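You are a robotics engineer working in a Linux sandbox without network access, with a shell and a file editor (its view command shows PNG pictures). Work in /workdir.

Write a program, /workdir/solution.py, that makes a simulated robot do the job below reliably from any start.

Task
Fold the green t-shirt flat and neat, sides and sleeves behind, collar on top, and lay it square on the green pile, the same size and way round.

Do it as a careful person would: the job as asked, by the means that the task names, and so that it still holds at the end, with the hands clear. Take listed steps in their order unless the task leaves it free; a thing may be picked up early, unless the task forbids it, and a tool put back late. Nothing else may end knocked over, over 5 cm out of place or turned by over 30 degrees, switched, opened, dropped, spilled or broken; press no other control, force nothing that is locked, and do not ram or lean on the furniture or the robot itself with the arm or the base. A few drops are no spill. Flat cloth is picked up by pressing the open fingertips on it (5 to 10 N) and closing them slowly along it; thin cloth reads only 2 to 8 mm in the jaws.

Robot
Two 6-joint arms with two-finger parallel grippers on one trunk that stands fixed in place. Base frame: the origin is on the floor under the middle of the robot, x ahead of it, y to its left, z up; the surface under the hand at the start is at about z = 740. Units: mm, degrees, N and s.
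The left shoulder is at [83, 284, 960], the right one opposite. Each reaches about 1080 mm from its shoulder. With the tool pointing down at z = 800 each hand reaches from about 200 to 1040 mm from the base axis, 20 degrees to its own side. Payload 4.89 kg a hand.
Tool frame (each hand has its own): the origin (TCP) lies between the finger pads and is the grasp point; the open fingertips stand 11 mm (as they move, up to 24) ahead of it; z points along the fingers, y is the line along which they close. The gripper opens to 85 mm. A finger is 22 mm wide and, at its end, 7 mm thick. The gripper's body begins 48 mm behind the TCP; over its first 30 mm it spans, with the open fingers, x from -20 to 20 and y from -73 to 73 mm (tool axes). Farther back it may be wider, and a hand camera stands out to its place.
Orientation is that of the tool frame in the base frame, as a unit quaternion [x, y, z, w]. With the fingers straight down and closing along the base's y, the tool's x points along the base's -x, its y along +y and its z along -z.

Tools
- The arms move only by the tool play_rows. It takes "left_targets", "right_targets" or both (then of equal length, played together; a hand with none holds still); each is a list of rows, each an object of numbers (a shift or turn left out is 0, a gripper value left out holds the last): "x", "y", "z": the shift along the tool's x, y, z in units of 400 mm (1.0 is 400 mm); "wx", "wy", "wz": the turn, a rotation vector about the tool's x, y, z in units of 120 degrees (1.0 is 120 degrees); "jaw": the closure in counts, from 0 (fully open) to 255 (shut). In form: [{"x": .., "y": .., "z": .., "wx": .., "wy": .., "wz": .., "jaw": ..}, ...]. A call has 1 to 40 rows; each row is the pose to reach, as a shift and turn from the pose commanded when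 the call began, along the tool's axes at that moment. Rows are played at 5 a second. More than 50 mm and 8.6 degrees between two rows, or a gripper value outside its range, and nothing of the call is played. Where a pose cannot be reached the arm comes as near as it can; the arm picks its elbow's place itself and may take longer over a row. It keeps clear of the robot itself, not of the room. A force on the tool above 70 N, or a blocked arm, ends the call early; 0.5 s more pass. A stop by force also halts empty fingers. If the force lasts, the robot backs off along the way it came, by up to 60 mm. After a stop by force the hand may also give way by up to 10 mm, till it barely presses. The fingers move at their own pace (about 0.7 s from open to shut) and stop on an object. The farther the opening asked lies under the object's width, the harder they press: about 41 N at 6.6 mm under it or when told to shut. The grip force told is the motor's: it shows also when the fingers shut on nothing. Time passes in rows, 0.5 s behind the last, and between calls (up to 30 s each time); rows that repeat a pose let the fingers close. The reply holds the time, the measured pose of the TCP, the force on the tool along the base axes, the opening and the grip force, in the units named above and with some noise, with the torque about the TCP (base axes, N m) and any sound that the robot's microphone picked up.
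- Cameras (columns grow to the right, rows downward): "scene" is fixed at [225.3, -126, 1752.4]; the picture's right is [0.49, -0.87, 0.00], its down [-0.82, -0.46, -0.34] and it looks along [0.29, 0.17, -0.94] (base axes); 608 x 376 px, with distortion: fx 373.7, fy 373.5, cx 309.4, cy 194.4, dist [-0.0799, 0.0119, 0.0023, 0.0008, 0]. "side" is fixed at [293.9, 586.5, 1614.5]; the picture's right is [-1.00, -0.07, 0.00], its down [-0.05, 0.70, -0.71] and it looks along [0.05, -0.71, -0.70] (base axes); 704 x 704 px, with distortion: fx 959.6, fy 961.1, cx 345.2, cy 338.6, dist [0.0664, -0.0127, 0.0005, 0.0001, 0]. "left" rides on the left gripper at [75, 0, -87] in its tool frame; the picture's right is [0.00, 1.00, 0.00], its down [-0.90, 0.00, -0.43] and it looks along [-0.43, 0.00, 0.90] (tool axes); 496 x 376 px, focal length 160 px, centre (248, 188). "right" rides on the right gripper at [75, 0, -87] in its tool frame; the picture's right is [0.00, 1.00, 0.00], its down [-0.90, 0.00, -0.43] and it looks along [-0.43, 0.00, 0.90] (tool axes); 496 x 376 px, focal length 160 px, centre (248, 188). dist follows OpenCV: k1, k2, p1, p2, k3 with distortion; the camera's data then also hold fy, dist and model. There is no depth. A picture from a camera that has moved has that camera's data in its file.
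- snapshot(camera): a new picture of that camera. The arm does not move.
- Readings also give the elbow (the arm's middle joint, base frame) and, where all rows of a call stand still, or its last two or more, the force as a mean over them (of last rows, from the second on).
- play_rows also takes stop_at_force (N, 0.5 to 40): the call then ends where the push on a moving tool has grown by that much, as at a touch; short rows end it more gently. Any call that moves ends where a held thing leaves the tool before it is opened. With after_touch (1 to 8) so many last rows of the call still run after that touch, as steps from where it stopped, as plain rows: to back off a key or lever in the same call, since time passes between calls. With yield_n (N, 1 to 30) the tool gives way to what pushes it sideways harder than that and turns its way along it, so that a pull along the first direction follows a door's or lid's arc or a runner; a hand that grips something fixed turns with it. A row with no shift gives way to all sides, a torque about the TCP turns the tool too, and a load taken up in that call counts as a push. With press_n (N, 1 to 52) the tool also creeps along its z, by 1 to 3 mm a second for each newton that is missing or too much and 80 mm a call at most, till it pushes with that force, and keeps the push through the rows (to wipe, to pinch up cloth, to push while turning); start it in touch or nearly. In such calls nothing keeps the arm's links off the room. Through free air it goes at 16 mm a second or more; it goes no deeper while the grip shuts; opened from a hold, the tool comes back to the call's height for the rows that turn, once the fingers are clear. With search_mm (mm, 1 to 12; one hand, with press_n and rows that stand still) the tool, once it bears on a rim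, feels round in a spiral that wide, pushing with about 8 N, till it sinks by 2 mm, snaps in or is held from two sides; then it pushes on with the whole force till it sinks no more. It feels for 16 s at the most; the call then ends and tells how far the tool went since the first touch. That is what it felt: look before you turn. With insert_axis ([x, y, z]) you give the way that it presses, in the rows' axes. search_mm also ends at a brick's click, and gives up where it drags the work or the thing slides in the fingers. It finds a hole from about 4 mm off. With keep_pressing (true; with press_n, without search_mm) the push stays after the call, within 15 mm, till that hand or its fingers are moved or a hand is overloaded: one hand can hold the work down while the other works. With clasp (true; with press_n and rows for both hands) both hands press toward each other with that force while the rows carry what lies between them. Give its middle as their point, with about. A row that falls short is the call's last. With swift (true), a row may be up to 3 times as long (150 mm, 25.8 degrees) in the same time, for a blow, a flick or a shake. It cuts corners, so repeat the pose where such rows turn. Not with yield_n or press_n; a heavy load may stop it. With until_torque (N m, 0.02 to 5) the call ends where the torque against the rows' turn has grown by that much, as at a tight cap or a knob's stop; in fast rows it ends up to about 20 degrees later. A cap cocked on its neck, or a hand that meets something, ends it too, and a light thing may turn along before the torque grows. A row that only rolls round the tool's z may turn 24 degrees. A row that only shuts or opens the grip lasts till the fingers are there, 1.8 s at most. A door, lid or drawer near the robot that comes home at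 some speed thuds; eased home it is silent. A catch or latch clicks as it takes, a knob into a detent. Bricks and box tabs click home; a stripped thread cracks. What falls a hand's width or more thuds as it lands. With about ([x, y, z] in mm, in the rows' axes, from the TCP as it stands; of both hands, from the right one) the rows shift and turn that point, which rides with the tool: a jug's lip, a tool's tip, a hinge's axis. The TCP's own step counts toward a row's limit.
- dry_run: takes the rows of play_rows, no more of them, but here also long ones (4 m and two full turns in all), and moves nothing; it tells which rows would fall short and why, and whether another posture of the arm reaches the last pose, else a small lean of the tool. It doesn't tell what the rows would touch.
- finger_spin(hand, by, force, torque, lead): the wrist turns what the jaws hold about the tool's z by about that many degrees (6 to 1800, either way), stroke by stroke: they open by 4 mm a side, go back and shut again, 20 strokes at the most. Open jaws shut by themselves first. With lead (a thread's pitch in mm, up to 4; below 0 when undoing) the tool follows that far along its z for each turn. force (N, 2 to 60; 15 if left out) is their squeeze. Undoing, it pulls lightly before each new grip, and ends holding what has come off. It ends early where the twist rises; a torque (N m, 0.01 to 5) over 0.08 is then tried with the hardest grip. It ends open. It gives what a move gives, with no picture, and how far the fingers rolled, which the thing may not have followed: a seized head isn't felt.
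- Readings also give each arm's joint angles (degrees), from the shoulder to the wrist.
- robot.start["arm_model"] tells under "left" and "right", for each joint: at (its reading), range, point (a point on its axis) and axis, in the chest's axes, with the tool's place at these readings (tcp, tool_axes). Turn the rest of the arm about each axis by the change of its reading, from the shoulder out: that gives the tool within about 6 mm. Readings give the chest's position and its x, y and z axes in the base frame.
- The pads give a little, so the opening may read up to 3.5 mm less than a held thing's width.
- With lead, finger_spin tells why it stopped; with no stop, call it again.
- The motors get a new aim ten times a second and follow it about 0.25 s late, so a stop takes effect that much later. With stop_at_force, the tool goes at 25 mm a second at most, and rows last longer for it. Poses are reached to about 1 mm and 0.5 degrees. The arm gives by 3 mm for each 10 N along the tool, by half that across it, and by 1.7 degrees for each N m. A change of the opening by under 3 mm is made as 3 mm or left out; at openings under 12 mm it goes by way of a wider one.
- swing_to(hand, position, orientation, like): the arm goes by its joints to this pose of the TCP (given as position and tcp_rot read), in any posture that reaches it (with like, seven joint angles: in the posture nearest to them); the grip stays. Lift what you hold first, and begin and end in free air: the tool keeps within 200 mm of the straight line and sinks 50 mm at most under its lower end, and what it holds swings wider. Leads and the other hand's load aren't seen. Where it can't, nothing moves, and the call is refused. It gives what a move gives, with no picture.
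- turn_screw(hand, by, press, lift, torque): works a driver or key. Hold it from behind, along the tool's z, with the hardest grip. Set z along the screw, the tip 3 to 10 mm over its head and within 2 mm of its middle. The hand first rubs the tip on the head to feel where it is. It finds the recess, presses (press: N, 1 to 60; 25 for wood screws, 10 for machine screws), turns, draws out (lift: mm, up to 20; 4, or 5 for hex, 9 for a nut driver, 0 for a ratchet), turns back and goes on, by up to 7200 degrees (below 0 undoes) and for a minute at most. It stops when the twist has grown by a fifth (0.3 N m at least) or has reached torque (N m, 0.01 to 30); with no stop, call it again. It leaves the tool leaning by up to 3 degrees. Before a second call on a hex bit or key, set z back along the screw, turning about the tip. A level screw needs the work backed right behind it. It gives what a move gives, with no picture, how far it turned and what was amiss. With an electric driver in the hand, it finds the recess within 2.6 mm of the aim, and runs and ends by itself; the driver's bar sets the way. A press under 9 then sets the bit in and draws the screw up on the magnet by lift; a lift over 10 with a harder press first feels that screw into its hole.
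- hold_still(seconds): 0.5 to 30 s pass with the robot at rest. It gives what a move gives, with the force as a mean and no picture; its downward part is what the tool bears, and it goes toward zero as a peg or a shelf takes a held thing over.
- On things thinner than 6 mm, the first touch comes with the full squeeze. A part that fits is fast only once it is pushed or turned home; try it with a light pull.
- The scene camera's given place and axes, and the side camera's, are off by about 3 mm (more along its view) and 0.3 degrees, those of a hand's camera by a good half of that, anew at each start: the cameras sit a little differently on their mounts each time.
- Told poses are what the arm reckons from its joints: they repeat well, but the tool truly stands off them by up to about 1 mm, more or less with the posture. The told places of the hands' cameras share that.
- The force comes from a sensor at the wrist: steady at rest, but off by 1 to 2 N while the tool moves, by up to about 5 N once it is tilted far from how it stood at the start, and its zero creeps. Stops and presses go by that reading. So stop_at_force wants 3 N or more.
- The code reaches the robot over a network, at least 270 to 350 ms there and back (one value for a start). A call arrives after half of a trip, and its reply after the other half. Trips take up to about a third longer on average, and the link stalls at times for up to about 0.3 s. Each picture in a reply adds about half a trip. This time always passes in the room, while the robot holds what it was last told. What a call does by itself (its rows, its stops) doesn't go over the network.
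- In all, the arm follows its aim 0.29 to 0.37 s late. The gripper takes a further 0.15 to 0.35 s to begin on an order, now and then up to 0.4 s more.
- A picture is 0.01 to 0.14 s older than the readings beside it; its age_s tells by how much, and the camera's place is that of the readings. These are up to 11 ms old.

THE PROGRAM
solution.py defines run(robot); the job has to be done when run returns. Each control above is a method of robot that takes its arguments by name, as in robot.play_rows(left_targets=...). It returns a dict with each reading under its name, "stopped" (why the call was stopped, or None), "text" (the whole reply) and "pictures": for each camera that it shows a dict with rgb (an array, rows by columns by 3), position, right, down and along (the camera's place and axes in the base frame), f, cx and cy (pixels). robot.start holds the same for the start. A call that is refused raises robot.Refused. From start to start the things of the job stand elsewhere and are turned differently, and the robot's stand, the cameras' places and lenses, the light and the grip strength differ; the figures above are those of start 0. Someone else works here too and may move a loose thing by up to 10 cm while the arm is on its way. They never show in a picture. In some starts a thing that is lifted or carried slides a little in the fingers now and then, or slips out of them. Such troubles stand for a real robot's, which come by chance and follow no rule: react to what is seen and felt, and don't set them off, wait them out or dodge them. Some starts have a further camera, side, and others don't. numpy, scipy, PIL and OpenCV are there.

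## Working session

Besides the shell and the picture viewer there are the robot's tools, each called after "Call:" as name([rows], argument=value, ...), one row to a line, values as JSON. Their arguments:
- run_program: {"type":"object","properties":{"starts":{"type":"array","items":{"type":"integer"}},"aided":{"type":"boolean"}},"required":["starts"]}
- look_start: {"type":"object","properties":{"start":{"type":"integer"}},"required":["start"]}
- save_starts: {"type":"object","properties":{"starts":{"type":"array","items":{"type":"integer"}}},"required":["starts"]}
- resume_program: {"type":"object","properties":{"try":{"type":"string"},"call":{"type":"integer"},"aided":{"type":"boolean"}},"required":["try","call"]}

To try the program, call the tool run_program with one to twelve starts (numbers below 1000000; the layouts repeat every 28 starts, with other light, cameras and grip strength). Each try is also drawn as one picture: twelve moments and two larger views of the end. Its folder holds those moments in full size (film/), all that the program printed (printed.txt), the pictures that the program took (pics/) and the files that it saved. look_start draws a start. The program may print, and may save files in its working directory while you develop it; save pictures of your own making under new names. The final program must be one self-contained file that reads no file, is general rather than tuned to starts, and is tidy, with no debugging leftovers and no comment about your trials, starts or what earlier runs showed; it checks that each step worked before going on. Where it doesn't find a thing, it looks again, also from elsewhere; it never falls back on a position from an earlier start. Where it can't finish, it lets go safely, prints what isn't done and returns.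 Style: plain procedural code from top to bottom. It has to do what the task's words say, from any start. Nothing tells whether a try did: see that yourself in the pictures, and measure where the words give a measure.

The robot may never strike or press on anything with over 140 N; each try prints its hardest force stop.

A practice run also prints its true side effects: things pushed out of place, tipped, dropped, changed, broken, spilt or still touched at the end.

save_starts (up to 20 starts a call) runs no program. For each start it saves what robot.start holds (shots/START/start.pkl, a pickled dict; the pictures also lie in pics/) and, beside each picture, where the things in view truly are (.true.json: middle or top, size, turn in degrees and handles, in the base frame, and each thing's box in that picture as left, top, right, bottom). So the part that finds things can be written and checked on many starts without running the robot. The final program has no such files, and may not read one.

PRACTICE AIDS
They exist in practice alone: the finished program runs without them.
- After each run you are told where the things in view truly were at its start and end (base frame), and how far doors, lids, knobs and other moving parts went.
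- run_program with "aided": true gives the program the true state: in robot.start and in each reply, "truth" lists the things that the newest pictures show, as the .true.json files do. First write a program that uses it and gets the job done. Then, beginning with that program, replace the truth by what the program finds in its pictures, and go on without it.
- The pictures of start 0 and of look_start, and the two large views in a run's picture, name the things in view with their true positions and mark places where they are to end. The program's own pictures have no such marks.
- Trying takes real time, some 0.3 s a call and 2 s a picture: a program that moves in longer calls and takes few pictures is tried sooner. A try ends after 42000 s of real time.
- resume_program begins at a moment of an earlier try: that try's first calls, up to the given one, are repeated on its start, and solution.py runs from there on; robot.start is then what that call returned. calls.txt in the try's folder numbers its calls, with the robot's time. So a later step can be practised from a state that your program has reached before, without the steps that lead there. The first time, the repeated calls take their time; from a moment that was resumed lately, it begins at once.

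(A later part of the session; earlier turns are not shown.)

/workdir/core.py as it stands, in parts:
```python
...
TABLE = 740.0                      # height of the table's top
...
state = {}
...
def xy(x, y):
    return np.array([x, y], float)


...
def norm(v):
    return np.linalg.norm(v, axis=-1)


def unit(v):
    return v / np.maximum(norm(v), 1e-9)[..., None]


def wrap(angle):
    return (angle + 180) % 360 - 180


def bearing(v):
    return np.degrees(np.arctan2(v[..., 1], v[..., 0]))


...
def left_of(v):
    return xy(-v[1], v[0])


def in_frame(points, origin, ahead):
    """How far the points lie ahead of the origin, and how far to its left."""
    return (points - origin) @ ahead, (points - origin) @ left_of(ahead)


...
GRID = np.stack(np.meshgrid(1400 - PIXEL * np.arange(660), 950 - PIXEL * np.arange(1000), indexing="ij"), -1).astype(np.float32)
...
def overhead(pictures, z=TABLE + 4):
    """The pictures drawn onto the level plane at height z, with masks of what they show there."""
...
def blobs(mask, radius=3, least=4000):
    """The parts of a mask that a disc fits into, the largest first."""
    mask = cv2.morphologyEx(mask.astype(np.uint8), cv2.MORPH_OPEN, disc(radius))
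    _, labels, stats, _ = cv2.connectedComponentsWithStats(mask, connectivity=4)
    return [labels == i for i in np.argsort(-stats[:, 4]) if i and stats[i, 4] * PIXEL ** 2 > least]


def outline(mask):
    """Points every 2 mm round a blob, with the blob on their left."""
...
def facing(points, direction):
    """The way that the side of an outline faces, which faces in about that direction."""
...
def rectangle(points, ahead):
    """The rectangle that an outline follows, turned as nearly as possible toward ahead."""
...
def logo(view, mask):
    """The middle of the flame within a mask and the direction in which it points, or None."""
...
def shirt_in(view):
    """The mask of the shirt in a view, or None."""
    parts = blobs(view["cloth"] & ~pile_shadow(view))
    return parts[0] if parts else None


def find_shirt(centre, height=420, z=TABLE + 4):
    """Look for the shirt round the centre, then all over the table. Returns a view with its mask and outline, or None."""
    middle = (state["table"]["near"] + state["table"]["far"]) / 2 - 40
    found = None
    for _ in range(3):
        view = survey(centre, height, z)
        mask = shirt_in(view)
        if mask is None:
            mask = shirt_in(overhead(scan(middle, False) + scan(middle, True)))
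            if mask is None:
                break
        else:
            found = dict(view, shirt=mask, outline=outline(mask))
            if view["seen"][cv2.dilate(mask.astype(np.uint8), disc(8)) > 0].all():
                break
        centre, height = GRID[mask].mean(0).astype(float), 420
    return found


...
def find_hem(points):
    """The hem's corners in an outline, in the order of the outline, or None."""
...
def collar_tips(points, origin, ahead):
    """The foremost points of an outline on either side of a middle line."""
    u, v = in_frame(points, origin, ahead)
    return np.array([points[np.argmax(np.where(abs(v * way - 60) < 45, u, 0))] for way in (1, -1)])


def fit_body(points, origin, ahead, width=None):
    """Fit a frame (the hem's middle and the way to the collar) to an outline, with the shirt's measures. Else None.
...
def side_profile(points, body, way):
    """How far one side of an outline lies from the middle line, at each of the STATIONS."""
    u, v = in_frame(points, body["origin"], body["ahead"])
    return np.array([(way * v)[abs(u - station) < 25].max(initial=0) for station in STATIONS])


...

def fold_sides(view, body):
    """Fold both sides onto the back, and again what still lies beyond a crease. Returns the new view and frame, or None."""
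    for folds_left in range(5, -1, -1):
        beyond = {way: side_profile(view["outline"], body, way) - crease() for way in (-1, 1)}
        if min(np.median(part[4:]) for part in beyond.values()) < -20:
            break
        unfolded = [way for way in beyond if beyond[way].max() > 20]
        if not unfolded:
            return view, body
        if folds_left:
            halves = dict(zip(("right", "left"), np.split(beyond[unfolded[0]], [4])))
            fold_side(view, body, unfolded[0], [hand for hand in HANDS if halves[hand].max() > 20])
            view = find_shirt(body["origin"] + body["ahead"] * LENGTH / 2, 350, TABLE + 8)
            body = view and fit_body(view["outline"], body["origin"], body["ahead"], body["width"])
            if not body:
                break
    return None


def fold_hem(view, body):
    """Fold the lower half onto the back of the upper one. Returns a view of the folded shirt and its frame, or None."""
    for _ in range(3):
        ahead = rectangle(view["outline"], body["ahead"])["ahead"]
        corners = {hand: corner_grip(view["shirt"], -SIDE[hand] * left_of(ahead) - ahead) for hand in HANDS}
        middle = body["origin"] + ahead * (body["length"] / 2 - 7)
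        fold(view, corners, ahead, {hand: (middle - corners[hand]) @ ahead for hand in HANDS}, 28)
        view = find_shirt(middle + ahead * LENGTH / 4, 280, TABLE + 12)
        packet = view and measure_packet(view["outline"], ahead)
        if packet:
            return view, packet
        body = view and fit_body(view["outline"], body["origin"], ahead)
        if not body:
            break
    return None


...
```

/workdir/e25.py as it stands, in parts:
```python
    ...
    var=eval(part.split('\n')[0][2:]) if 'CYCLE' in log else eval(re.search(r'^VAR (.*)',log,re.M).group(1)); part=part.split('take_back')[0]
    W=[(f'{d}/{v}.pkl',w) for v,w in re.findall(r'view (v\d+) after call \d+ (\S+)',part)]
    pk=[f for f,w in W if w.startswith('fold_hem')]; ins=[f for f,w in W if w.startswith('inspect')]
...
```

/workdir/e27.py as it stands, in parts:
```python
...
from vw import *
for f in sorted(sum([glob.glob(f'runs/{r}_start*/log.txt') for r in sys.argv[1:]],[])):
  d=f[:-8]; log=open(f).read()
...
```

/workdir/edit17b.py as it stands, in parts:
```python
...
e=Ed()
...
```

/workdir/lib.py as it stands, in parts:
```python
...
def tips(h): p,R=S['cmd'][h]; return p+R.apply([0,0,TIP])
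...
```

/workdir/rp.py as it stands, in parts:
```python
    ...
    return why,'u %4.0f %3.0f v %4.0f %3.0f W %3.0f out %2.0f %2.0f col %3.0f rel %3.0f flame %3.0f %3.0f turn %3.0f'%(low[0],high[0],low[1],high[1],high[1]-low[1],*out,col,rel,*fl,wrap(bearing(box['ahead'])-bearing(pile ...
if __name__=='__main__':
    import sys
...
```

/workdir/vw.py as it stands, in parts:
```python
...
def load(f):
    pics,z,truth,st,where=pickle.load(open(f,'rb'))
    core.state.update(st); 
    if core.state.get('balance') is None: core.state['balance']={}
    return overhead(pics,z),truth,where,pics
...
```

View /workdir/pics/a.png

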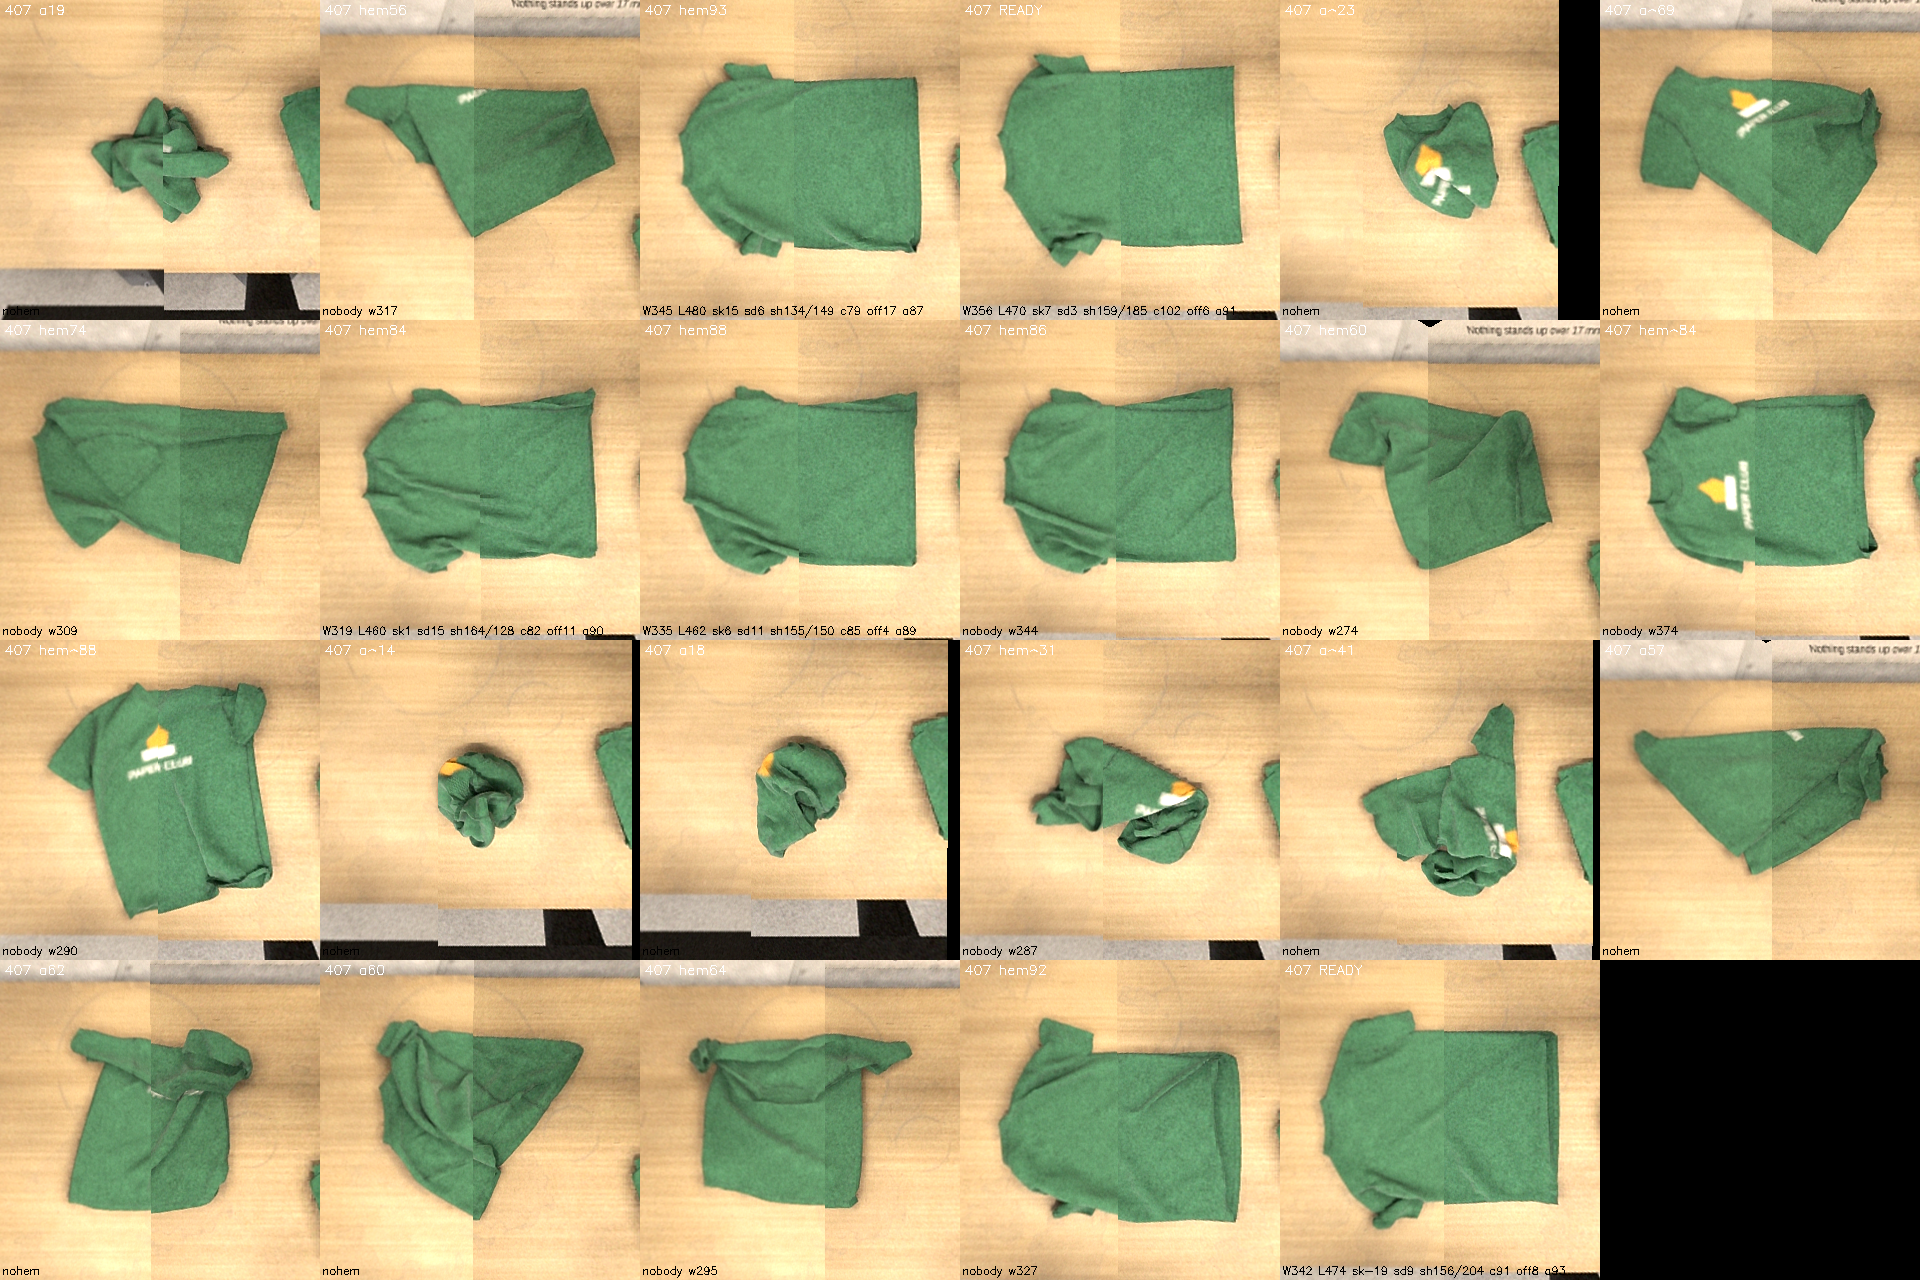

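View /workdir/pics/b.png

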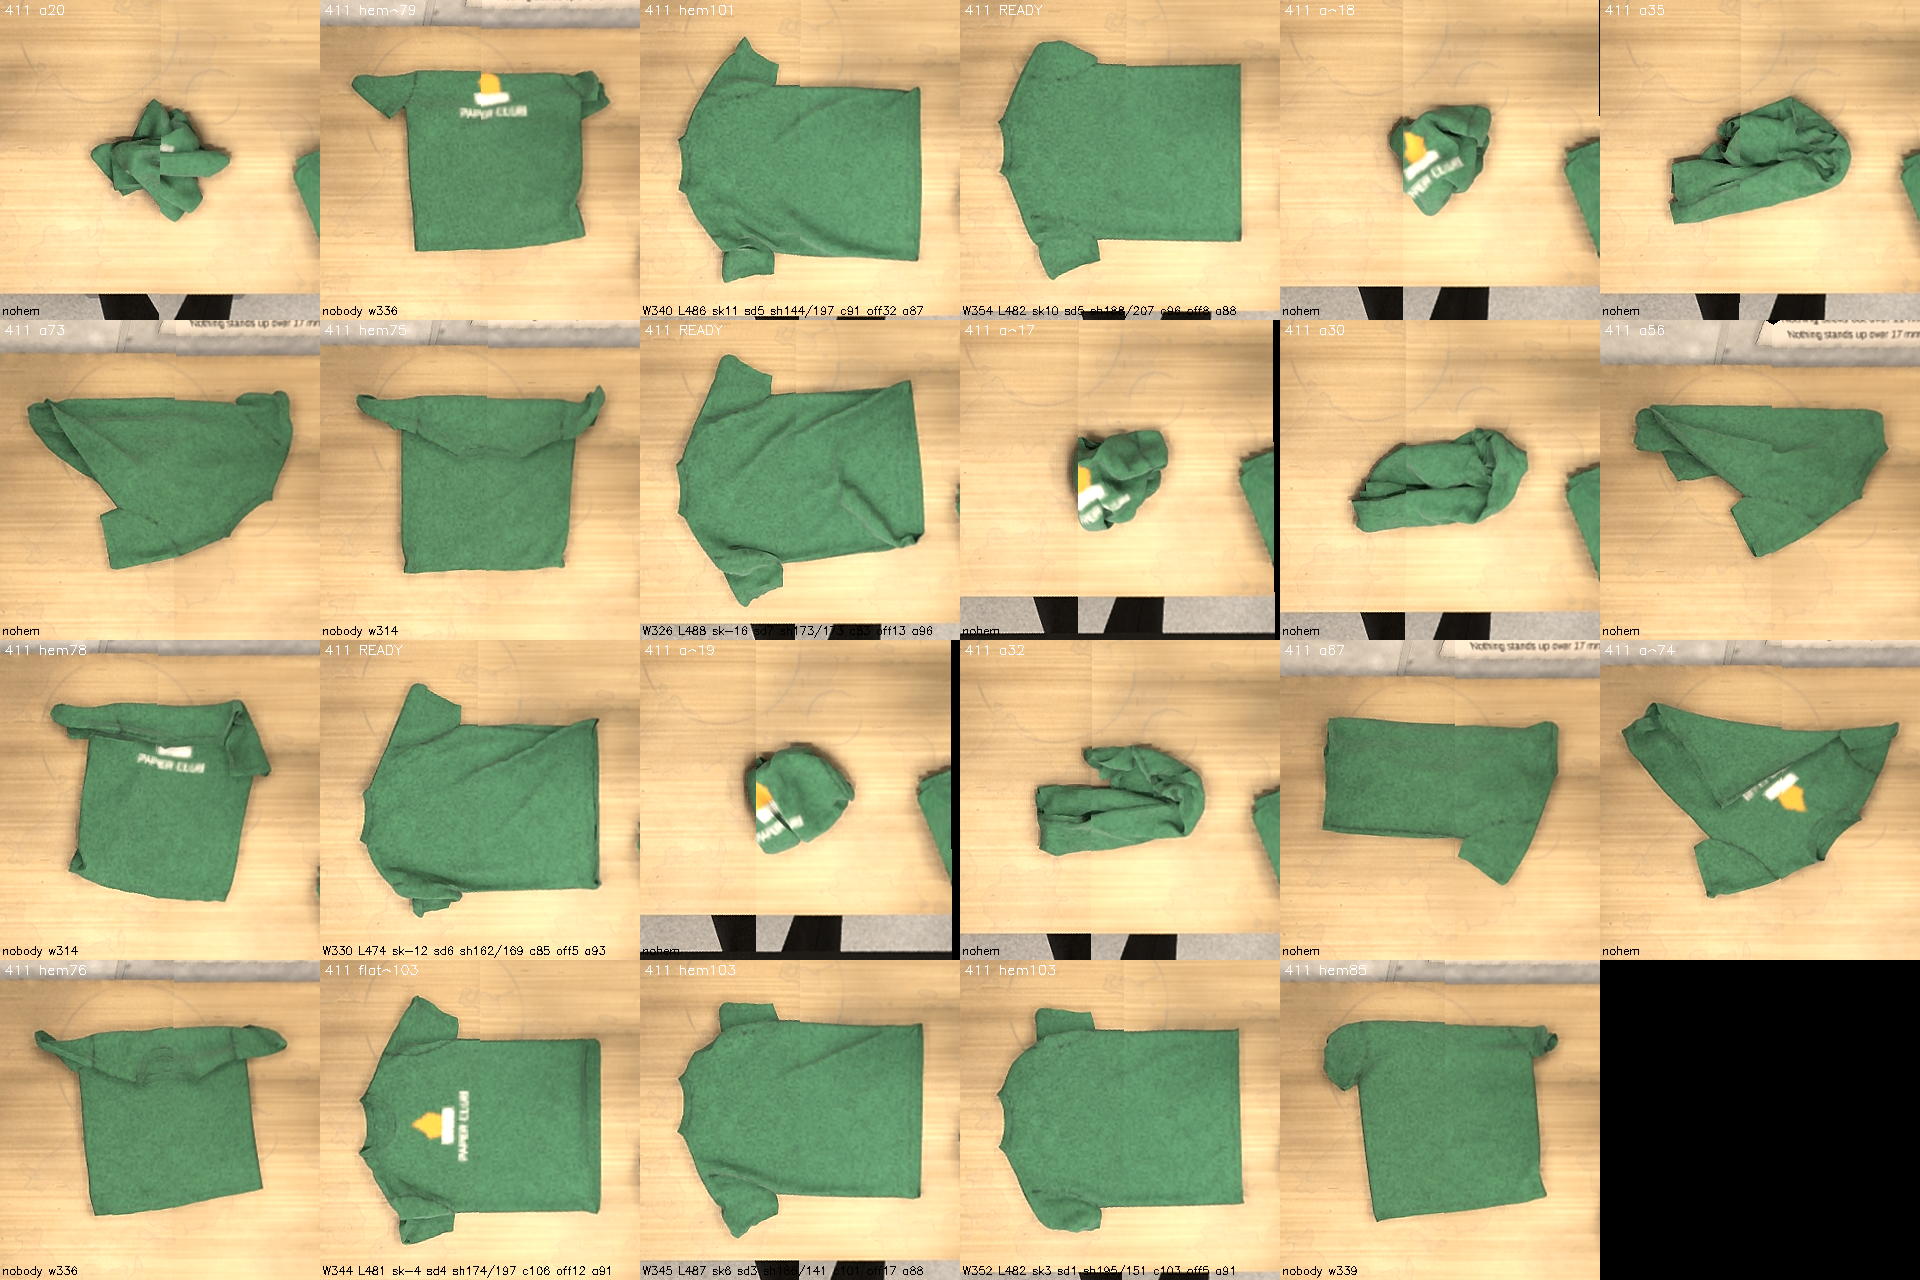

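```bash
cd /workdir; cat > e31.py <<'E'
# features of spread shirt, strip and packet against the final print position
from rp import *
import sys,re
def cycles():
    for f in sorted(sum([glob.glob(f'runs/{r}_start*/log.txt') for r in ('014','015','016')],[])):
        d=f[:-8]; log=open(f).read(); V=re.findall(r'view (v\d+) after call \d+ (\S+)',log)
        for i,(v,w) in enumerate(V):
            if w.startswith('inspect'):
                j=max(j for j in range(i) if V[j][1].startswith('find_shirt')); k=max(j for j in range(i) if V[j][1].startswith('fold_sides')); m=max(j for j in range(i) if V[j][1].startswith('fold_hem'))
                L=lambda n:pickle.load(open(f'{d}/{V[n][0]}.pkl','rb'))
                state.update(L(i)[3]); yield d[5:]+v,L(j)[0],L(k)[0],L(m)[0],L(i)[0]
    for f in sorted(glob.glob('/tmp/rp_01[7-9]*.pkl')):
        rec,st=pickle.load(open(f,'rb')); state.update(st)
        for i,(tag,pics) in enumerate(rec):
            if tag.startswith('PILE'):
                j=max(j for j in range(i) if rec[j][0]=='READY'); yield f[8:-4]+'.%d'%i,rec[j][1],rec[i-2][1],rec[i-1][1],pics[1:]
def final(fin):
    pile=state['pile']; c=pile['centre']; view=overhead(fin,pile['top']+12)
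    part=min(blobs(view['cloth'],3,25000),key=lambda p:norm(GRID[p].mean(0)-c)); pts=outline(part); mark=logo(view,part)
    F=lambda q:in_frame(q,c,pile['ahead']); u,v=F(pts); col=F(collar_tips(pts,*mark).mean(0))[1]
    book=GRID[blobs(view['white']&part,5,500)[0]].astype(float); w,e=np.linalg.eigh(np.cov(book.T)); tilt=(wrap(bearing(e[:,1])-bearing(pile['ahead'])))%180-90
    return [col,col-(v.min()+v.max())/2,F(mark[0])[1],F(book.mean(0))[1],tilt,np.ptp(v),F(mark[0])[0]]
if __name__=='__main__':
  R=[];N=[]
  for name,sp,st,pk,fin in cycles():
    try:
        points=outline(shirt_in(overhead(sp))); hem=find_hem(points); body=fit_body(points,(hem[0]+hem[1])/2,left_of(unit(hem[1]-hem[0])))
        u,v=in_frame(points,body['origin'],body['ahead']); sh=v[u>0.85*body['length']]; c=collar_tips(points,body['origin'],body['ahead'])
        sides=np.array([side_profile(points,body,way) for way in (1,-1)])
        a=[body['width'],body['length'],(hem[1]-hem[0])@body['ahead'],norm(c[0]-c[1]),(c[0]-c[1])@body['ahead'],sh.max()+sh.min(),sides[0,3]-sides[1,3],bearing(body['ahead'])-90]
        pts=outline(shirt_in(overhead(st,TABLE+8))); rc=rectangle(pts,xy(0,1)); b=fit_body(pts,body['origin'],body['ahead'],body['width']); tips=collar_tips(pts,b['origin'],b['ahead']).mean(0)
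        s=[in_frame(tips,rc['centre'],rc['ahead'])[1],in_frame(rc['centre'],body['origin'],body['ahead'])[1],wrap(bearing(rc['ahead'])-bearing(body['ahead']))]
        pts=outline(shirt_in(overhead(pk,TABLE+12))); ah=-facing(pts,-rc['ahead']); u,v=in_frame(pts,0,ah); ac=v[u<u.min()+50]; mid=(ac.max()+ac.min())/2
        p=[np.ptp(ac),tips@left_of(ah)-mid,wrap(bearing(ah)-bearing(rc['ahead'])),u[v>mid+30].max()-u[v<mid-30].max(),bearing(state['pile']['ahead']),state['pile']['centre'][0],state['pile']['centre'][1]]
        row=a+s+p+final(fin)
    except Exception as e: print(name,'fail',repr(e)); continue
    print('%-18s'%name,'W%3.0f L%3.0f sk%3.0f c%3.0f ct%3.0f sh%3.0f sd%3.0f a%2.0f | tips%3.0f mid%3.0f rot%2.0f | W%3.0f tips%3.0f fs%2.0f hs%3.0f dir%3.0f %3.0f %4.0f | col%3.0f rel%3.0f fl%3.0f bk%3.0f tilt%3.0f W%3.0f fu%3.0f'%tuple(row),flush=True); R.append(row); N.append(name)
  pickle.dump((N,R),open('e31.pkl','wb'))
  R=np.array(R); np.set_printoptions(precision=2,suppress=True,linewidth=220); print(np.corrcoef(R.T)[18:23]); print(R.mean(0)); print(R.std(0))
E
python3 e31.py
```

```text
014_start56v19     W326 L483 sk 17 c 87 ct -4 sh-14 sd  8 a-2 | tips  8 mid  3 rot-2 | W192 tips 10 fs 2 hs -6 dir-25 483 -367 | col-30 rel-22 fl-20 bk-15 tilt -6 W224 fu -2
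014_start56v45     W337 L479 sk-13 c 93 ct  8 sh-21 sd  1 a 1 | tips -2 mid  5 rot-2 | W189 tips -1 fs-0 hs -6 dir-25 483 -367 | col  4 rel  5 fl 10 bk 13 tilt  2 W205 fu-21
014_start57v20     W347 L479 sk 17 c105 ct -9 sh-38 sd  6 a-6 | tips  3 mid  2 rot-2 | W200 tips  8 fs-1 hs 12 dir 14 424 -361 | col-39 rel-38 fl -8 bk  1 tilt-14 W224 fu-18
014_start61v19     W346 L479 sk 10 c 91 ct -5 sh 34 sd 14 a-3 | tips  6 mid  7 rot-3 | W198 tips  4 fs 0 hs 10 dir  1 731 -294 | col-29 rel-32 fl-18 bk-17 tilt -5 W222 fu-16
014_start63v22     W352 L475 sk 15 c 96 ct -5 sh 23 sd  7 a-2 | tips  6 mid  3 rot-2 | W191 tips  3 fs 1 hs  3 dir-18 580 -387 | col -6 rel -0 fl -5 bk -3 tilt -3 W230 fu -9
014_start64v22     W348 L480 sk 13 c 98 ct -5 sh-27 sd  5 a-3 | tips  1 mid  5 rot-2 | W179 tips  1 fs 0 hs  7 dir-23 479 -264 | col-17 rel-11 fl -6 bk -3 tilt -6 W208 fu-11
014_start67v22     W351 L479 sk 14 c 98 ct -5 sh-48 sd  8 a-4 | tips -1 mid  3 rot-2 | W181 tips-16 fs 4 hs  2 dir-16 644 -236 | col-17 rel-10 fl-10 bk -7 tilt -5 W218 fu-14
014_start68v22     W342 L481 sk 22 c 98 ct -7 sh-45 sd  3 a-5 | tips -2 mid  5 rot-1 | W201 tips  8 fs-2 hs -2 dir-19 695 -290 | col-10 rel -0 fl -3 bk  1 tilt -4 W220 fu-10
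014_start69v19     W348 L467 sk 14 c102 ct -2 sh  1 sd  9 a-2 | tips  3 mid  6 rot-1 | W190 tips  7 fs-1 hs  2 dir-18 774 -312 | col-21 rel-19 fl-14 bk -9 tilt -3 W210 fu -5
014_start69v43     W348 L482 sk 17 c 89 ct -9 sh-35 sd  2 a-3 | tips -7 mid 14 rot-1 | W177 tips-11 fs 2 hs  1 dir-18 774 -312 | col  0 rel -8 fl -3 bk -1 tilt -3 W213 fu -5
014_start70v19     W344 L481 sk 12 c 94 ct -6 sh-29 sd  7 a-3 | tips  8 mid  2 rot-3 | W183 tips  2 fs 2 hs -7 dir 18 639 -234 | col-29 rel-30 fl-17 bk-13 tilt -9 W221 fu -3
014_start72v19     W342 L476 sk 18 c103 ct -7 sh-25 sd  8 a-4 | tips  1 mid  5 rot-2 | W184 tips 11 fs-1 hs -2 dir 31 563 -282 | col-20 rel-17 fl -2 bk  3 tilt -7 W261 fu -6
014_start72v42     W344 L481 sk-25 c 90 ct 13 sh 20 sd -3 a 4 | tips -7 mid  2 rot 1 | W188 tips  8 fs-4 hs-10 dir 31 562 -282 | col 19 rel 19 fl 17 bk 20 tilt  9 W225 fu -6
014_start76v22     W351 L477 sk 19 c 91 ct -7 sh  4 sd  8 a-3 | tips  2 mid  6 rot-2 | W187 tips  6 fs-1 hs 11 dir 25 640 -479 | col-26 rel-25 fl-18 bk-10 tilt -8 W216 fu-14
014_start79v19     W348 L480 sk 18 c 98 ct -6 sh-12 sd 10 a-5 | tips  6 mid  2 rot-2 | W176 tips  0 fs 1 hs 12 dir 19 576 -605 | col 18 rel 11 fl 10 bk 10 tilt  0 W209 fu-20
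014_start79v46     W339 L479 sk -5 c 88 ct  1 sh  8 sd 16 a 1 | tips  2 mid  6 rot-3 | W196 tips  6 fs-0 hs  8 dir 19 576 -605 | col  8 rel  0 fl -2 bk -2 tilt -4 W214 fu-16
015_start102v22    W356 L473 sk 17 c 93 ct -6 sh 13 sd  4 a-1 | tips -4 mid  4 rot 2 | W190 tips  1 fs-0 hs  3 dir  8 482 -268 | col 23 rel 11 fl  2 bk -6 tilt -1 W223 fu-25
015_start107v19 fail IndexError('list index out of range')
015_start107v45 fail IndexError('list index out of range')
015_start109v19    W344 L481 sk 22 c 81 ct -7 sh-14 sd  7 a-5 | tips -6 mid  3 rot 0 | W201 tips -5 fs-0 hs  7 dir  6 754 -384 | col-18 rel-19 fl -8 bk -4 tilt -3 W236 fu-13
015_start109v49    W348 L480 sk 28 c 94 ct -5 sh 31 sd  7 a-3 | tips  5 mid -3 rot-0 | W190 tips -3 fs 3 hs  1 dir  6 754 -384 | col -1 rel -3 fl-10 bk-10 tilt  0 W213 fu -8
015_start110v19    W348 L483 sk 10 c 98 ct -1 sh 33 sd 10 a-1 | tips  8 mid -9 rot-0 | W196 tips 18 fs-3 hs -3 dir  6 521 -395 | col-17 rel -5 fl-18 bk-15 tilt -3 W242 fu  1
015_start110v45    W348 L484 sk  3 c110 ct -2 sh-32 sd -3 a-0 | tips  0 mid -1 rot 0 | W184 tips  1 fs-1 hs  9 dir  6 521 -395 | col -7 rel -7 fl -2 bk -0 tilt -2 W219 fu -9
015_start111v29    W346 L483 sk-24 c 85 ct 10 sh  1 sd -6 a 4 | tips  3 mid -3 rot-1 | W196 tips 12 fs-3 hs-11 dir -6 638 -444 | col 32 rel 23 fl 24 bk 24 tilt  6 W215 fu-10
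015_start111v55    W346 L480 sk-21 c103 ct  4 sh-15 sd -3 a 2 | tips -3 mid  2 rot 1 | W188 tips  0 fs-1 hs-13 dir -6 638 -444 | col 21 rel 19 fl 14 bk 17 tilt  2 W222 fu -0
015_start85v19     W329 L475 sk  3 c 99 ct  0 sh 12 sd 10 a 3 | tips-15 mid  7 rot 2 | W196 tips-14 fs 1 hs  5 dir 14 421 -359 | col 15 rel 12 fl  9 bk  8 tilt  0 W215 fu-17
015_start85v54     W340 L480 sk -9 c111 ct  4 sh 32 sd  0 a-1 | tips -4 mid  3 rot 1 | W192 tips -2 fs 0 hs -4 dir 14 422 -359 | col 30 rel 17 fl 25 bk 20 tilt 10 W235 fu -6
015_start87v29 fail IndexError('list index out of range')
015_start87v45     W338 L475 sk 17 c102 ct -2 sh-35 sd -1 a 1 | tips  0 mid  1 rot-0 | W189 tips  1 fs 1 hs -1 dir 11 617 -560 | col-19 rel-22 fl -6 bk 10 tilt -9 W228 fu -7
015_start88v19     W345 L484 sk 14 c 95 ct -2 sh-34 sd  3 a-5 | tips -7 mid  1 rot 1 | W202 tips -0 fs-2 hs  7 dir  7 582 -393 | col -5 rel -6 fl  1 bk  3 tilt -3 W209 fu-19
015_start90v19     W336 L484 sk  6 c 93 ct -4 sh-14 sd 11 a-3 | tips  3 mid -1 rot-0 | W202 tips -0 fs 1 hs  5 dir -5 899 -248 | col -7 rel -8 fl -7 bk -8 tilt -3 W235 fu -6
015_start90v35     W343 L468 sk 21 c 94 ct -8 sh-31 sd 10 a-2 | tips -4 mid  0 rot 0 | W192 tips -6 fs 1 hs  8 dir -5 899 -248 | col  8 rel -3 fl  0 bk -6 tilt -1 W244 fu-13
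015_start93v22     W351 L481 sk 17 c109 ct -6 sh-21 sd  4 a-2 | tips -2 mid -0 rot 0 | W180 tips  2 fs-1 hs -0 dir -3 454 -398 | col-10 rel -7 fl 14 bk 17 tilt -1 W215 fu-14
015_start93v48     W343 L484 sk  7 c111 ct  0 sh -2 sd  4 a-2 | tips -2 mid -5 rot 2 | W180 tips  1 fs-1 hs -4 dir -3 454 -398 | col 13 rel 11 fl  6 bk  6 tilt  1 W212 fu-13
015_start97v19     W341 L477 sk  9 c 91 ct -6 sh-12 sd 12 a-4 | tips  4 mid -6 rot 1 | W185 tips -0 fs 0 hs  8 dir-18 775 -309 | col-29 rel-23 fl-19 bk-13 tilt -4 W218 fu-14
015_start97v43     W350 L483 sk -1 c100 ct -4 sh -9 sd  5 a 1 | tips -3 mid  2 rot 1 | W181 tips-15 fs 3 hs  5 dir-18 775 -309 | col  9 rel  9 fl -6 bk -5 tilt  3 W197 fu -1
016_start127v31    W345 L471 sk-26 c109 ct -7 sh-31 sd-13 a 8 | tips -3 mid -1 rot-0 | W177 tips -0 fs-1 hs -4 dir 15 500 -124 | col 23 rel 16 fl 15 bk 14 tilt  2 W212 fu-10
016_start151v28    W357 L485 sk 11 c109 ct -1 sh -4 sd  7 a-1 | tips  1 mid -0 rot 0 | W180 tips  4 fs-1 hs -1 dir-16 642 -234 | col 29 rel 16 fl  8 bk  5 tilt  9 W222 fu -8
016_start155v28    W346 L481 sk -6 c 99 ct -4 sh -9 sd -2 a 1 | tips-13 mid  6 rot 2 | W176 tips-19 fs 1 hs  3 dir 15 497 -124 | col 12 rel  9 fl  9 bk  9 tilt  0 W203 fu-11
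016_start179v28    W352 L480 sk  6 c104 ct -2 sh  3 sd  6 a-1 | tips -8 mid  3 rot 2 | W183 tips -0 fs-2 hs -4 dir-16 644 -234 | col-25 rel-20 fl-21 bk-19 tilt -4 W221 fu -7
016_start183v28    W345 L472 sk-11 c104 ct -3 sh-21 sd  0 a 3 | tips  5 mid -1 rot-0 | W180 tips  4 fs 0 hs -3 dir 15 500 -125 | col -0 rel -4 fl  4 bk  5 tilt -4 W202 fu  5
016_start239v34    W348 L468 sk-17 c 73 ct  7 sh  0 sd -9 a 2 | tips  4 mid -3 rot-0 | W189 tips  1 fs-0 hs -4 dir 15 495 -122 | col 14 rel  3 fl 31 bk 33 tilt  2 W219 fu-30
016_start267v28    W346 L473 sk -7 c108 ct -5 sh -9 sd  0 a 2 | tips  5 mid -5 rot-1 | W188 tips -2 fs 2 hs  2 dir 15 499 -122 | col 15 rel  8 fl 13 bk 13 tilt -1 W212 fu-21
016_start351v31    W350 L470 sk -9 c104 ct -7 sh -7 sd-11 a 2 | tips -1 mid  2 rot 0 | W199 tips -6 fs 1 hs -1 dir 15 499 -124 | col  2 rel -3 fl -1 bk  3 tilt -6 W217 fu-16
017_start400.7     W345 L485 sk  5 c 95 ct -6 sh-27 sd  1 a 0 | tips -1 mid  3 rot-1 | W187 tips  7 fs-2 hs-10 dir-23 481 -265 | col  9 rel  4 fl  9 bk  9 tilt -4 W207 fu  9
017_start401.6     W350 L474 sk  9 c 97 ct -6 sh  3 sd  9 a-2 | tips  4 mid -5 rot 1 | W194 tips 14 fs-3 hs  5 dir -3 455 -399 | col-23 rel-23 fl -4 bk -4 tilt -2 W213 fu -6
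017_start401.16    W345 L460 sk 12 c 92 ct -8 sh-20 sd  1 a 0 | tips -6 mid  1 rot-0 | W187 tips-10 fs 2 hs 16 dir -3 455 -399 | col 13 rel  8 fl -2 bk -3 tilt  0 W216 fu-14
017_start402.5     W344 L483 sk  9 c 73 ct -1 sh  2 sd  4 a-4 | tips  2 mid -0 rot-1 | W197 tips  5 fs-0 hs  8 dir 28 660 -418 | col-23 rel-17 fl-17 bk-14 tilt -6 W227 fu-17
017_start403.11    W352 L483 sk  8 c108 ct -2 sh -5 sd  2 a-3 | tips -7 mid -2 rot 1 | W181 tips -3 fs-1 hs -3 dir-16 645 -236 | col 22 rel 18 fl 13 bk 10 tilt  1 W210 fu -3
017_start404.7     W348 L466 sk 20 c104 ct -2 sh -4 sd  5 a-3 | tips  5 mid  2 rot 2 | W180 tips  8 fs-1 hs  8 dir-19 694 -286 | col 22 rel 21 fl 17 bk 14 tilt  3 W220 fu-17
017_start405.6     W333 L464 sk 33 c 95 ct -4 sh -4 sd  9 a-8 | tips  9 mid -3 rot-1 | W201 tips  8 fs 0 hs 26 dir-18 773 -309 | col-40 rel-35 fl-16 bk-13 tilt -5 W238 fu-35
017_start405.17    W348 L479 sk -6 c111 ct -0 sh -2 sd  4 a 1 | tips-12 mid 11 rot 2 | W185 tips-16 fs 0 hs 12 dir-18 773 -309 | col 35 rel 31 fl 19 bk 15 tilt  5 W215 fu-14
017_start405.27    W352 L479 sk -9 c108 ct -0 sh -6 sd  6 a-1 | tips 13 mid -4 rot-2 | W198 tips 15 fs-2 hs -3 dir-18 773 -309 | col-17 rel-10 fl -6 bk  2 tilt-11 W221 fu -7
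017_start406.7     W348 L482 sk  7 c 91 ct -5 sh 25 sd 11 a-0 | tips -1 mid -0 rot 0 | W200 tips -1 fs 0 hs 10 dir 18 635 -235 | col 45 rel 28 fl 15 bk  7 tilt  8 W231 fu-18
017_start406.15    W344 L470 sk  4 c 85 ct  0 sh-15 sd -2 a-2 | tips -8 mid  3 rot 1 | W200 tips-10 fs 1 hs  3 dir 18 635 -235 | col -2 rel -4 fl 11 bk 13 tilt -4 W225 fu-21
017_start407.7     W356 L470 sk  7 c102 ct-10 sh-26 sd  4 a 1 | tips -5 mid  2 rot 1 | W198 tips-12 fs 1 hs  6 dir 15 495 -123 | col 60 rel 44 fl 24 bk 21 tilt -0 W227 fu-25
017_start407.30    W342 L474 sk-19 c 91 ct -1 sh-48 sd-11 a 3 | tips-12 mid  5 rot 2 | W197 tips -4 fs-2 hs  2 dir 15 495 -123 | col 49 rel 36 fl 34 bk 30 tilt  6 W222 fu-15
017_start408.6     W343 L471 sk 23 c 96 ct -7 sh-11 sd  2 a-5 | tips  2 mid -1 rot-1 | W201 tips  1 fs 1 hs 19 dir 31 564 -283 | col 34 rel 15 fl 15 bk 10 tilt  2 W233 fu-15
017_start408.15    W346 L472 sk  9 c 75 ct  2 sh -8 sd -4 a-1 | tips -0 mid -1 rot-0 | W200 tips  5 fs-2 hs  1 dir 31 564 -283 | col-12 rel-19 fl 11 bk 17 tilt -8 W220 fu  0
017_start409.5     W347 L478 sk 28 c 96 ct -6 sh 11 sd  8 a-6 | tips  4 mid -7 rot 0 | W194 tips 12 fs-2 hs 12 dir 22 412 -393 | col-24 rel-24 fl-21 bk-19 tilt -6 W221 fu-22
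017_start409.15    W352 L476 sk  1 c101 ct -1 sh-12 sd  4 a-2 | tips -4 mid -1 rot 1 | W182 tips -4 fs 1 hs  2 dir 22 412 -393 | col 24 rel 15 fl  6 bk  6 tilt -0 W214 fu-30
017_start410.7     W356 L481 sk 13 c 92 ct -3 sh 41 sd  3 a-3 | tips -1 mid -0 rot 1 | W200 tips  4 fs-1 hs  6 dir  8 482 -269 | col  9 rel -2 fl -7 bk -8 tilt -0 W223 fu-12
017_start411.7     W354 L482 sk 10 c 96 ct -7 sh-19 sd  7 a-2 | tips-11 mid  1 rot 2 | W179 tips -6 fs-1 hs  3 dir 18 433 -372 | col 38 rel 29 fl 21 bk 17 tilt  3 W218 fu -9
017_start411.16    W326 L488 sk-16 c 83 ct  5 sh -0 sd -2 a 6 | tips -6 mid  4 rot 1 | W199 tips-10 fs 0 hs  7 dir 18 433 -372 | col 36 rel 20 fl 26 bk 25 tilt  5 W229 fu -7
017_start411.26    W330 L474 sk-12 c 85 ct 10 sh -7 sd -8 a 3 | tips-11 mid  5 rot 1 | W197 tips -9 fs-1 hs  6 dir 18 433 -372 | col 34 rel 22 fl 31 bk 27 tilt  3 W223 fu-18
[[ 0.1  -0.01 -0.48  0.09  0.29  0.06 -0.41  0.55 -0.52  0.12  0.55 -0.09 -0.44 -0.   -0.1   0.21 -0.26  0.21  1.    0.97  0.85  0.73  0.81 -0.1  -0.12]
 [ 0.1   0.03 -0.5   0.15  0.32  0.04 -0.4   0.55 -0.53  0.11  0.56 -0.15 -0.42 -0.04 -0.17  0.11 -0.24  0.19  0.97  1.    0.83  0.71  0.81 -0.14 -0.07]
 [-0.06 -0.09 -0.59  0.01  0.47 -0.09 -0.6   0.57 -0.49  0.12  0.47 -0.05 -0.33 -0.17 -0.2   0.26 -0.36  0.22  0.85  0.83  1.    0.96  0.7  -0.08 -0.13]
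 [-0.1  -0.09 -0.62  0.    0.51 -0.19 -0.66  0.58 -0.43  0.12  0.37 -0.05 -0.27 -0.2  -0.27  0.27 -0.36  0.17  0.73  0.71  0.96  1.    0.56 -0.09 -0.09]
 [ 0.01  0.11 -0.46  0.06  0.45  0.29 -0.28  0.46 -0.42  0.03  0.55 -0.16 -0.3  -0.1  -0.14  0.02 -0.13  0.12  0.81  0.81  0.7   0.56  1.   -0.07 -0.05]]
[ 345.42  477.44    5.75   96.36   -2.63   -8.27    3.48   -1.09   -0.92    1.32   -0.1   190.08    0.17   -0.12    2.92    3.44  584.   -315.52    3.25    0.04    2.71    3.72   -1.37  220.29  -12.05]
[  6.68   5.85  14.09   9.04   4.91  20.51   6.21   3.08   5.98   4.09   1.34   7.97   7.98   1.57   7.22  16.9  126.91 110.44  23.59  18.61  14.52  12.82   4.89  10.81   8.29]
```

```bash
cd /workdir; cat > e32.py <<'E'
import pickle,itertools,numpy as np
N,R=pickle.load(open('e31.pkl','rb')); R=np.array(R)
names='W L sk c ct sh sd a tips mid rot pW ptips fs hs dir px py col rel fl bk tilt fW fu'.split(); D=dict(zip(names,R.T))
i=N.index('017_start407.7'); D['col'][i]=33; D['rel'][i]=18
i=N.index('015_start93v22'); D['col'][i]=5; D['rel'][i]=8
D['b17']=np.array([n.startswith('017') for n in N])*1.; D['b14']=np.array([n.startswith('014') for n in N])*1.
X=names[:18]+['b17','b14']
for tgt in ('col','rel','fl','tilt'):
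    y=D[tgt]; print(tgt,'sd %.1f mean %.1f'%(y.std(),y.mean()))
    for k in (1,2,3,4):
        res=[]
        for cols in itertools.combinations(X,k):
            A=np.c_[np.array([D[c] for c in cols]).T,np.ones(len(y))]; w=np.linalg.lstsq(A,y,rcond=None)[0]; h=np.einsum('ij,ji->i',A,np.linalg.pinv(A))
            res.append((np.sqrt((((y-A@w)/(1-h))**2).mean()),cols,np.round(w,2).tolist()))
        for r in sorted(res)[:3]: print('   loo %.1f'%r[0],*r[1:])
for b in ('014','015','016','017'):
    m=np.array([n.startswith(b) for n in N]); print(b,*['%s %.1f±%.1f'%(k,D[k][m].mean(),D[k][m].std()) for k in ('sk','tips','mid','rot','ptips','fs','hs','col','rel','fl','tilt','fW','fu')])
E
python3 e32.py
```

```text
col sd 22.7 mean 3.1
   loo 19.4 ('rot',) [9.52, 4.02]
   loo 19.5 ('a',) [4.06, 7.52]
   loo 19.8 ('tips',) [-2.02, 1.21]
   loo 17.1 ('a', 'rot') [3.14, 7.47, 7.25]
   loo 17.5 ('sk', 'rot') [-0.61, 8.0, 7.4]
   loo 17.8 ('a', 'tips') [3.08, -1.48, 5.08]
   loo 16.8 ('a', 'rot', 'b17') [3.38, 6.2, 9.72, 4.09]
   loo 17.0 ('a', 'rot', 'ptips') [2.94, 6.45, -0.47, 7.01]
   loo 17.0 ('a', 'tips', 'b17') [3.32, -1.27, 12.81, 1.19]
   loo 16.6 ('a', 'rot', 'ptips', 'b17') [3.18, 5.0, -0.52, 10.37, 3.62]
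   loo 16.7 ('a', 'tips', 'rot', 'b17') [3.14, -0.73, 4.22, 9.99, 2.87]
   loo 16.7 ('a', 'mid', 'rot', 'b17') [3.24, 0.74, 6.43, 10.36, 2.78]
rel sd 17.9 mean -0.1
   loo 15.1 ('rot',) [7.66, 0.63]
   loo 15.4 ('a',) [3.2, 3.37]
   loo 15.7 ('tips',) [-1.59, -1.6]
   loo 13.4 ('a', 'rot') [2.45, 6.06, 3.15]
   loo 13.4 ('sk', 'rot') [-0.51, 6.4, 3.45]
   loo 14.1 ('a', 'tips') [2.43, -1.16, 1.45]
   loo 13.3 ('W', 'a', 'rot') [0.35, 2.6, 5.87, -118.16]
   loo 13.3 ('a', 'rot', 'b17') [2.59, 5.33, 5.62, 1.33]
   loo 13.4 ('sk', 'mid', 'rot') [-0.5, 0.59, 6.6, 2.63]
   loo 13.2 ('a', 'rot', 'b17', 'b14') [2.68, 7.33, 7.53, 9.49, -1.48]
   loo 13.2 ('W', 'ct', 'a', 'rot') [0.44, 0.46, 2.31, 5.65, -148.39]
   loo 13.2 ('W', 'a', 'mid', 'rot') [0.39, 2.51, 0.53, 6.07, -132.76]
fl sd 14.5 mean 2.7
   loo 12.1 ('sd',) [-1.4, 7.58]
   loo 12.1 ('sk',) [-0.61, 6.19]
   loo 12.3 ('a',) [2.68, 5.64]
   loo 11.1 ('sk', 'rot') [-0.52, 3.8, 6.08]
   loo 11.2 ('sk', 'tips') [-0.5, -0.85, 4.81]
   loo 11.4 ('sk', 'b17') [-0.62, 9.45, 3.05]
   loo 10.7 ('sk', 'tips', 'b17') [-0.53, -0.74, 7.87, 2.39]
   loo 10.9 ('ct', 'sd', 'tips') [0.79, -0.9, -0.75, 7.22]
   loo 10.9 ('sk', 'sd', 'tips') [-0.33, -0.68, -0.72, 6.31]
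   loo 10.5 ('sk', 'sd', 'tips', 'b17') [-0.37, -0.59, -0.63, 7.12, 3.92]
   loo 10.6 ('ct', 'sd', 'tips', 'b17') [0.79, -0.87, -0.68, 5.93, 5.19]
   loo 10.7 ('sd', 'a', 'tips', 'b17') [-0.68, 1.52, -0.58, 7.27, 3.75]
tilt sd 4.9 mean -1.4
   loo 4.2 ('rot',) [2.0, -1.17]
   loo 4.5 ('a',) [0.74, -0.57]
   loo 4.5 ('sk',) [-0.16, -0.46]
   loo 3.9 ('sk', 'rot') [-0.12, 1.7, -0.5]
   loo 3.9 ('ct', 'rot') [0.35, 1.71, -0.29]
   loo 3.9 ('a', 'rot') [0.53, 1.65, -0.62]
   loo 3.8 ('sk', 'sh', 'rot') [-0.12, 0.05, 1.59, -0.08]
   loo 3.8 ('ct', 'a', 'rot') [0.25, 0.36, 1.55, -0.17]
   loo 3.8 ('sh', 'a', 'rot') [0.05, 0.54, 1.53, -0.18]
   loo 3.8 ('ct', 'sh', 'a', 'rot') [0.19, 0.04, 0.4, 1.49, 0.06]
   loo 3.8 ('sk', 'sh', 'rot', 'pW') [-0.12, 0.06, 1.54, -0.1, 19.01]
   loo 3.8 ('sk', 'sh', 'mid', 'rot') [-0.12, 0.06, 0.13, 1.62, -0.22]
014 sk 10.1±12.7 tips 1.7±4.4 mid 4.7±2.9 rot -1.8±0.8 ptips 2.8±7.1 fs 0.1±1.8 hs 2.3±7.0 col -12.3±17.2 rel -11.1±15.8 fl -5.5±10.6 tilt -4.1±4.8 fW 219.9±12.6 fu -11.0±6.0
015 sk 7.0±14.0 tips -1.6±5.3 mid -0.3±3.9 rot 0.5±0.8 ptips -0.5±7.4 fs -0.1±1.7 hs 1.3±6.3 col 3.2±17.5 rel 0.8±13.8 fl 1.2±12.6 tilt -0.4±4.1 fW 222.2±12.4 fu -10.3±6.6
016 sk -7.4±11.0 tips -1.3±6.1 mid 0.0±3.1 rot 0.3±0.9 ptips -2.4±7.0 fs -0.0±1.2 hs -1.5±2.7 col 9.0±15.6 rel 3.2±11.4 fl 7.2±14.0 tilt -0.1±4.4 fW 213.5±7.2 fu -12.3±9.6
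017 sk 6.4±13.3 tips -2.2±6.9 mid 0.5±3.9 rot 0.5±1.0 ptips -0.3±8.9 fs -0.4±1.3 hs 6.4±7.7 col 12.4±26.0 rel 6.2±20.4 fl 8.5±15.4 tilt -0.6±4.9 fW 221.6±7.5 fu -14.1±9.8
```

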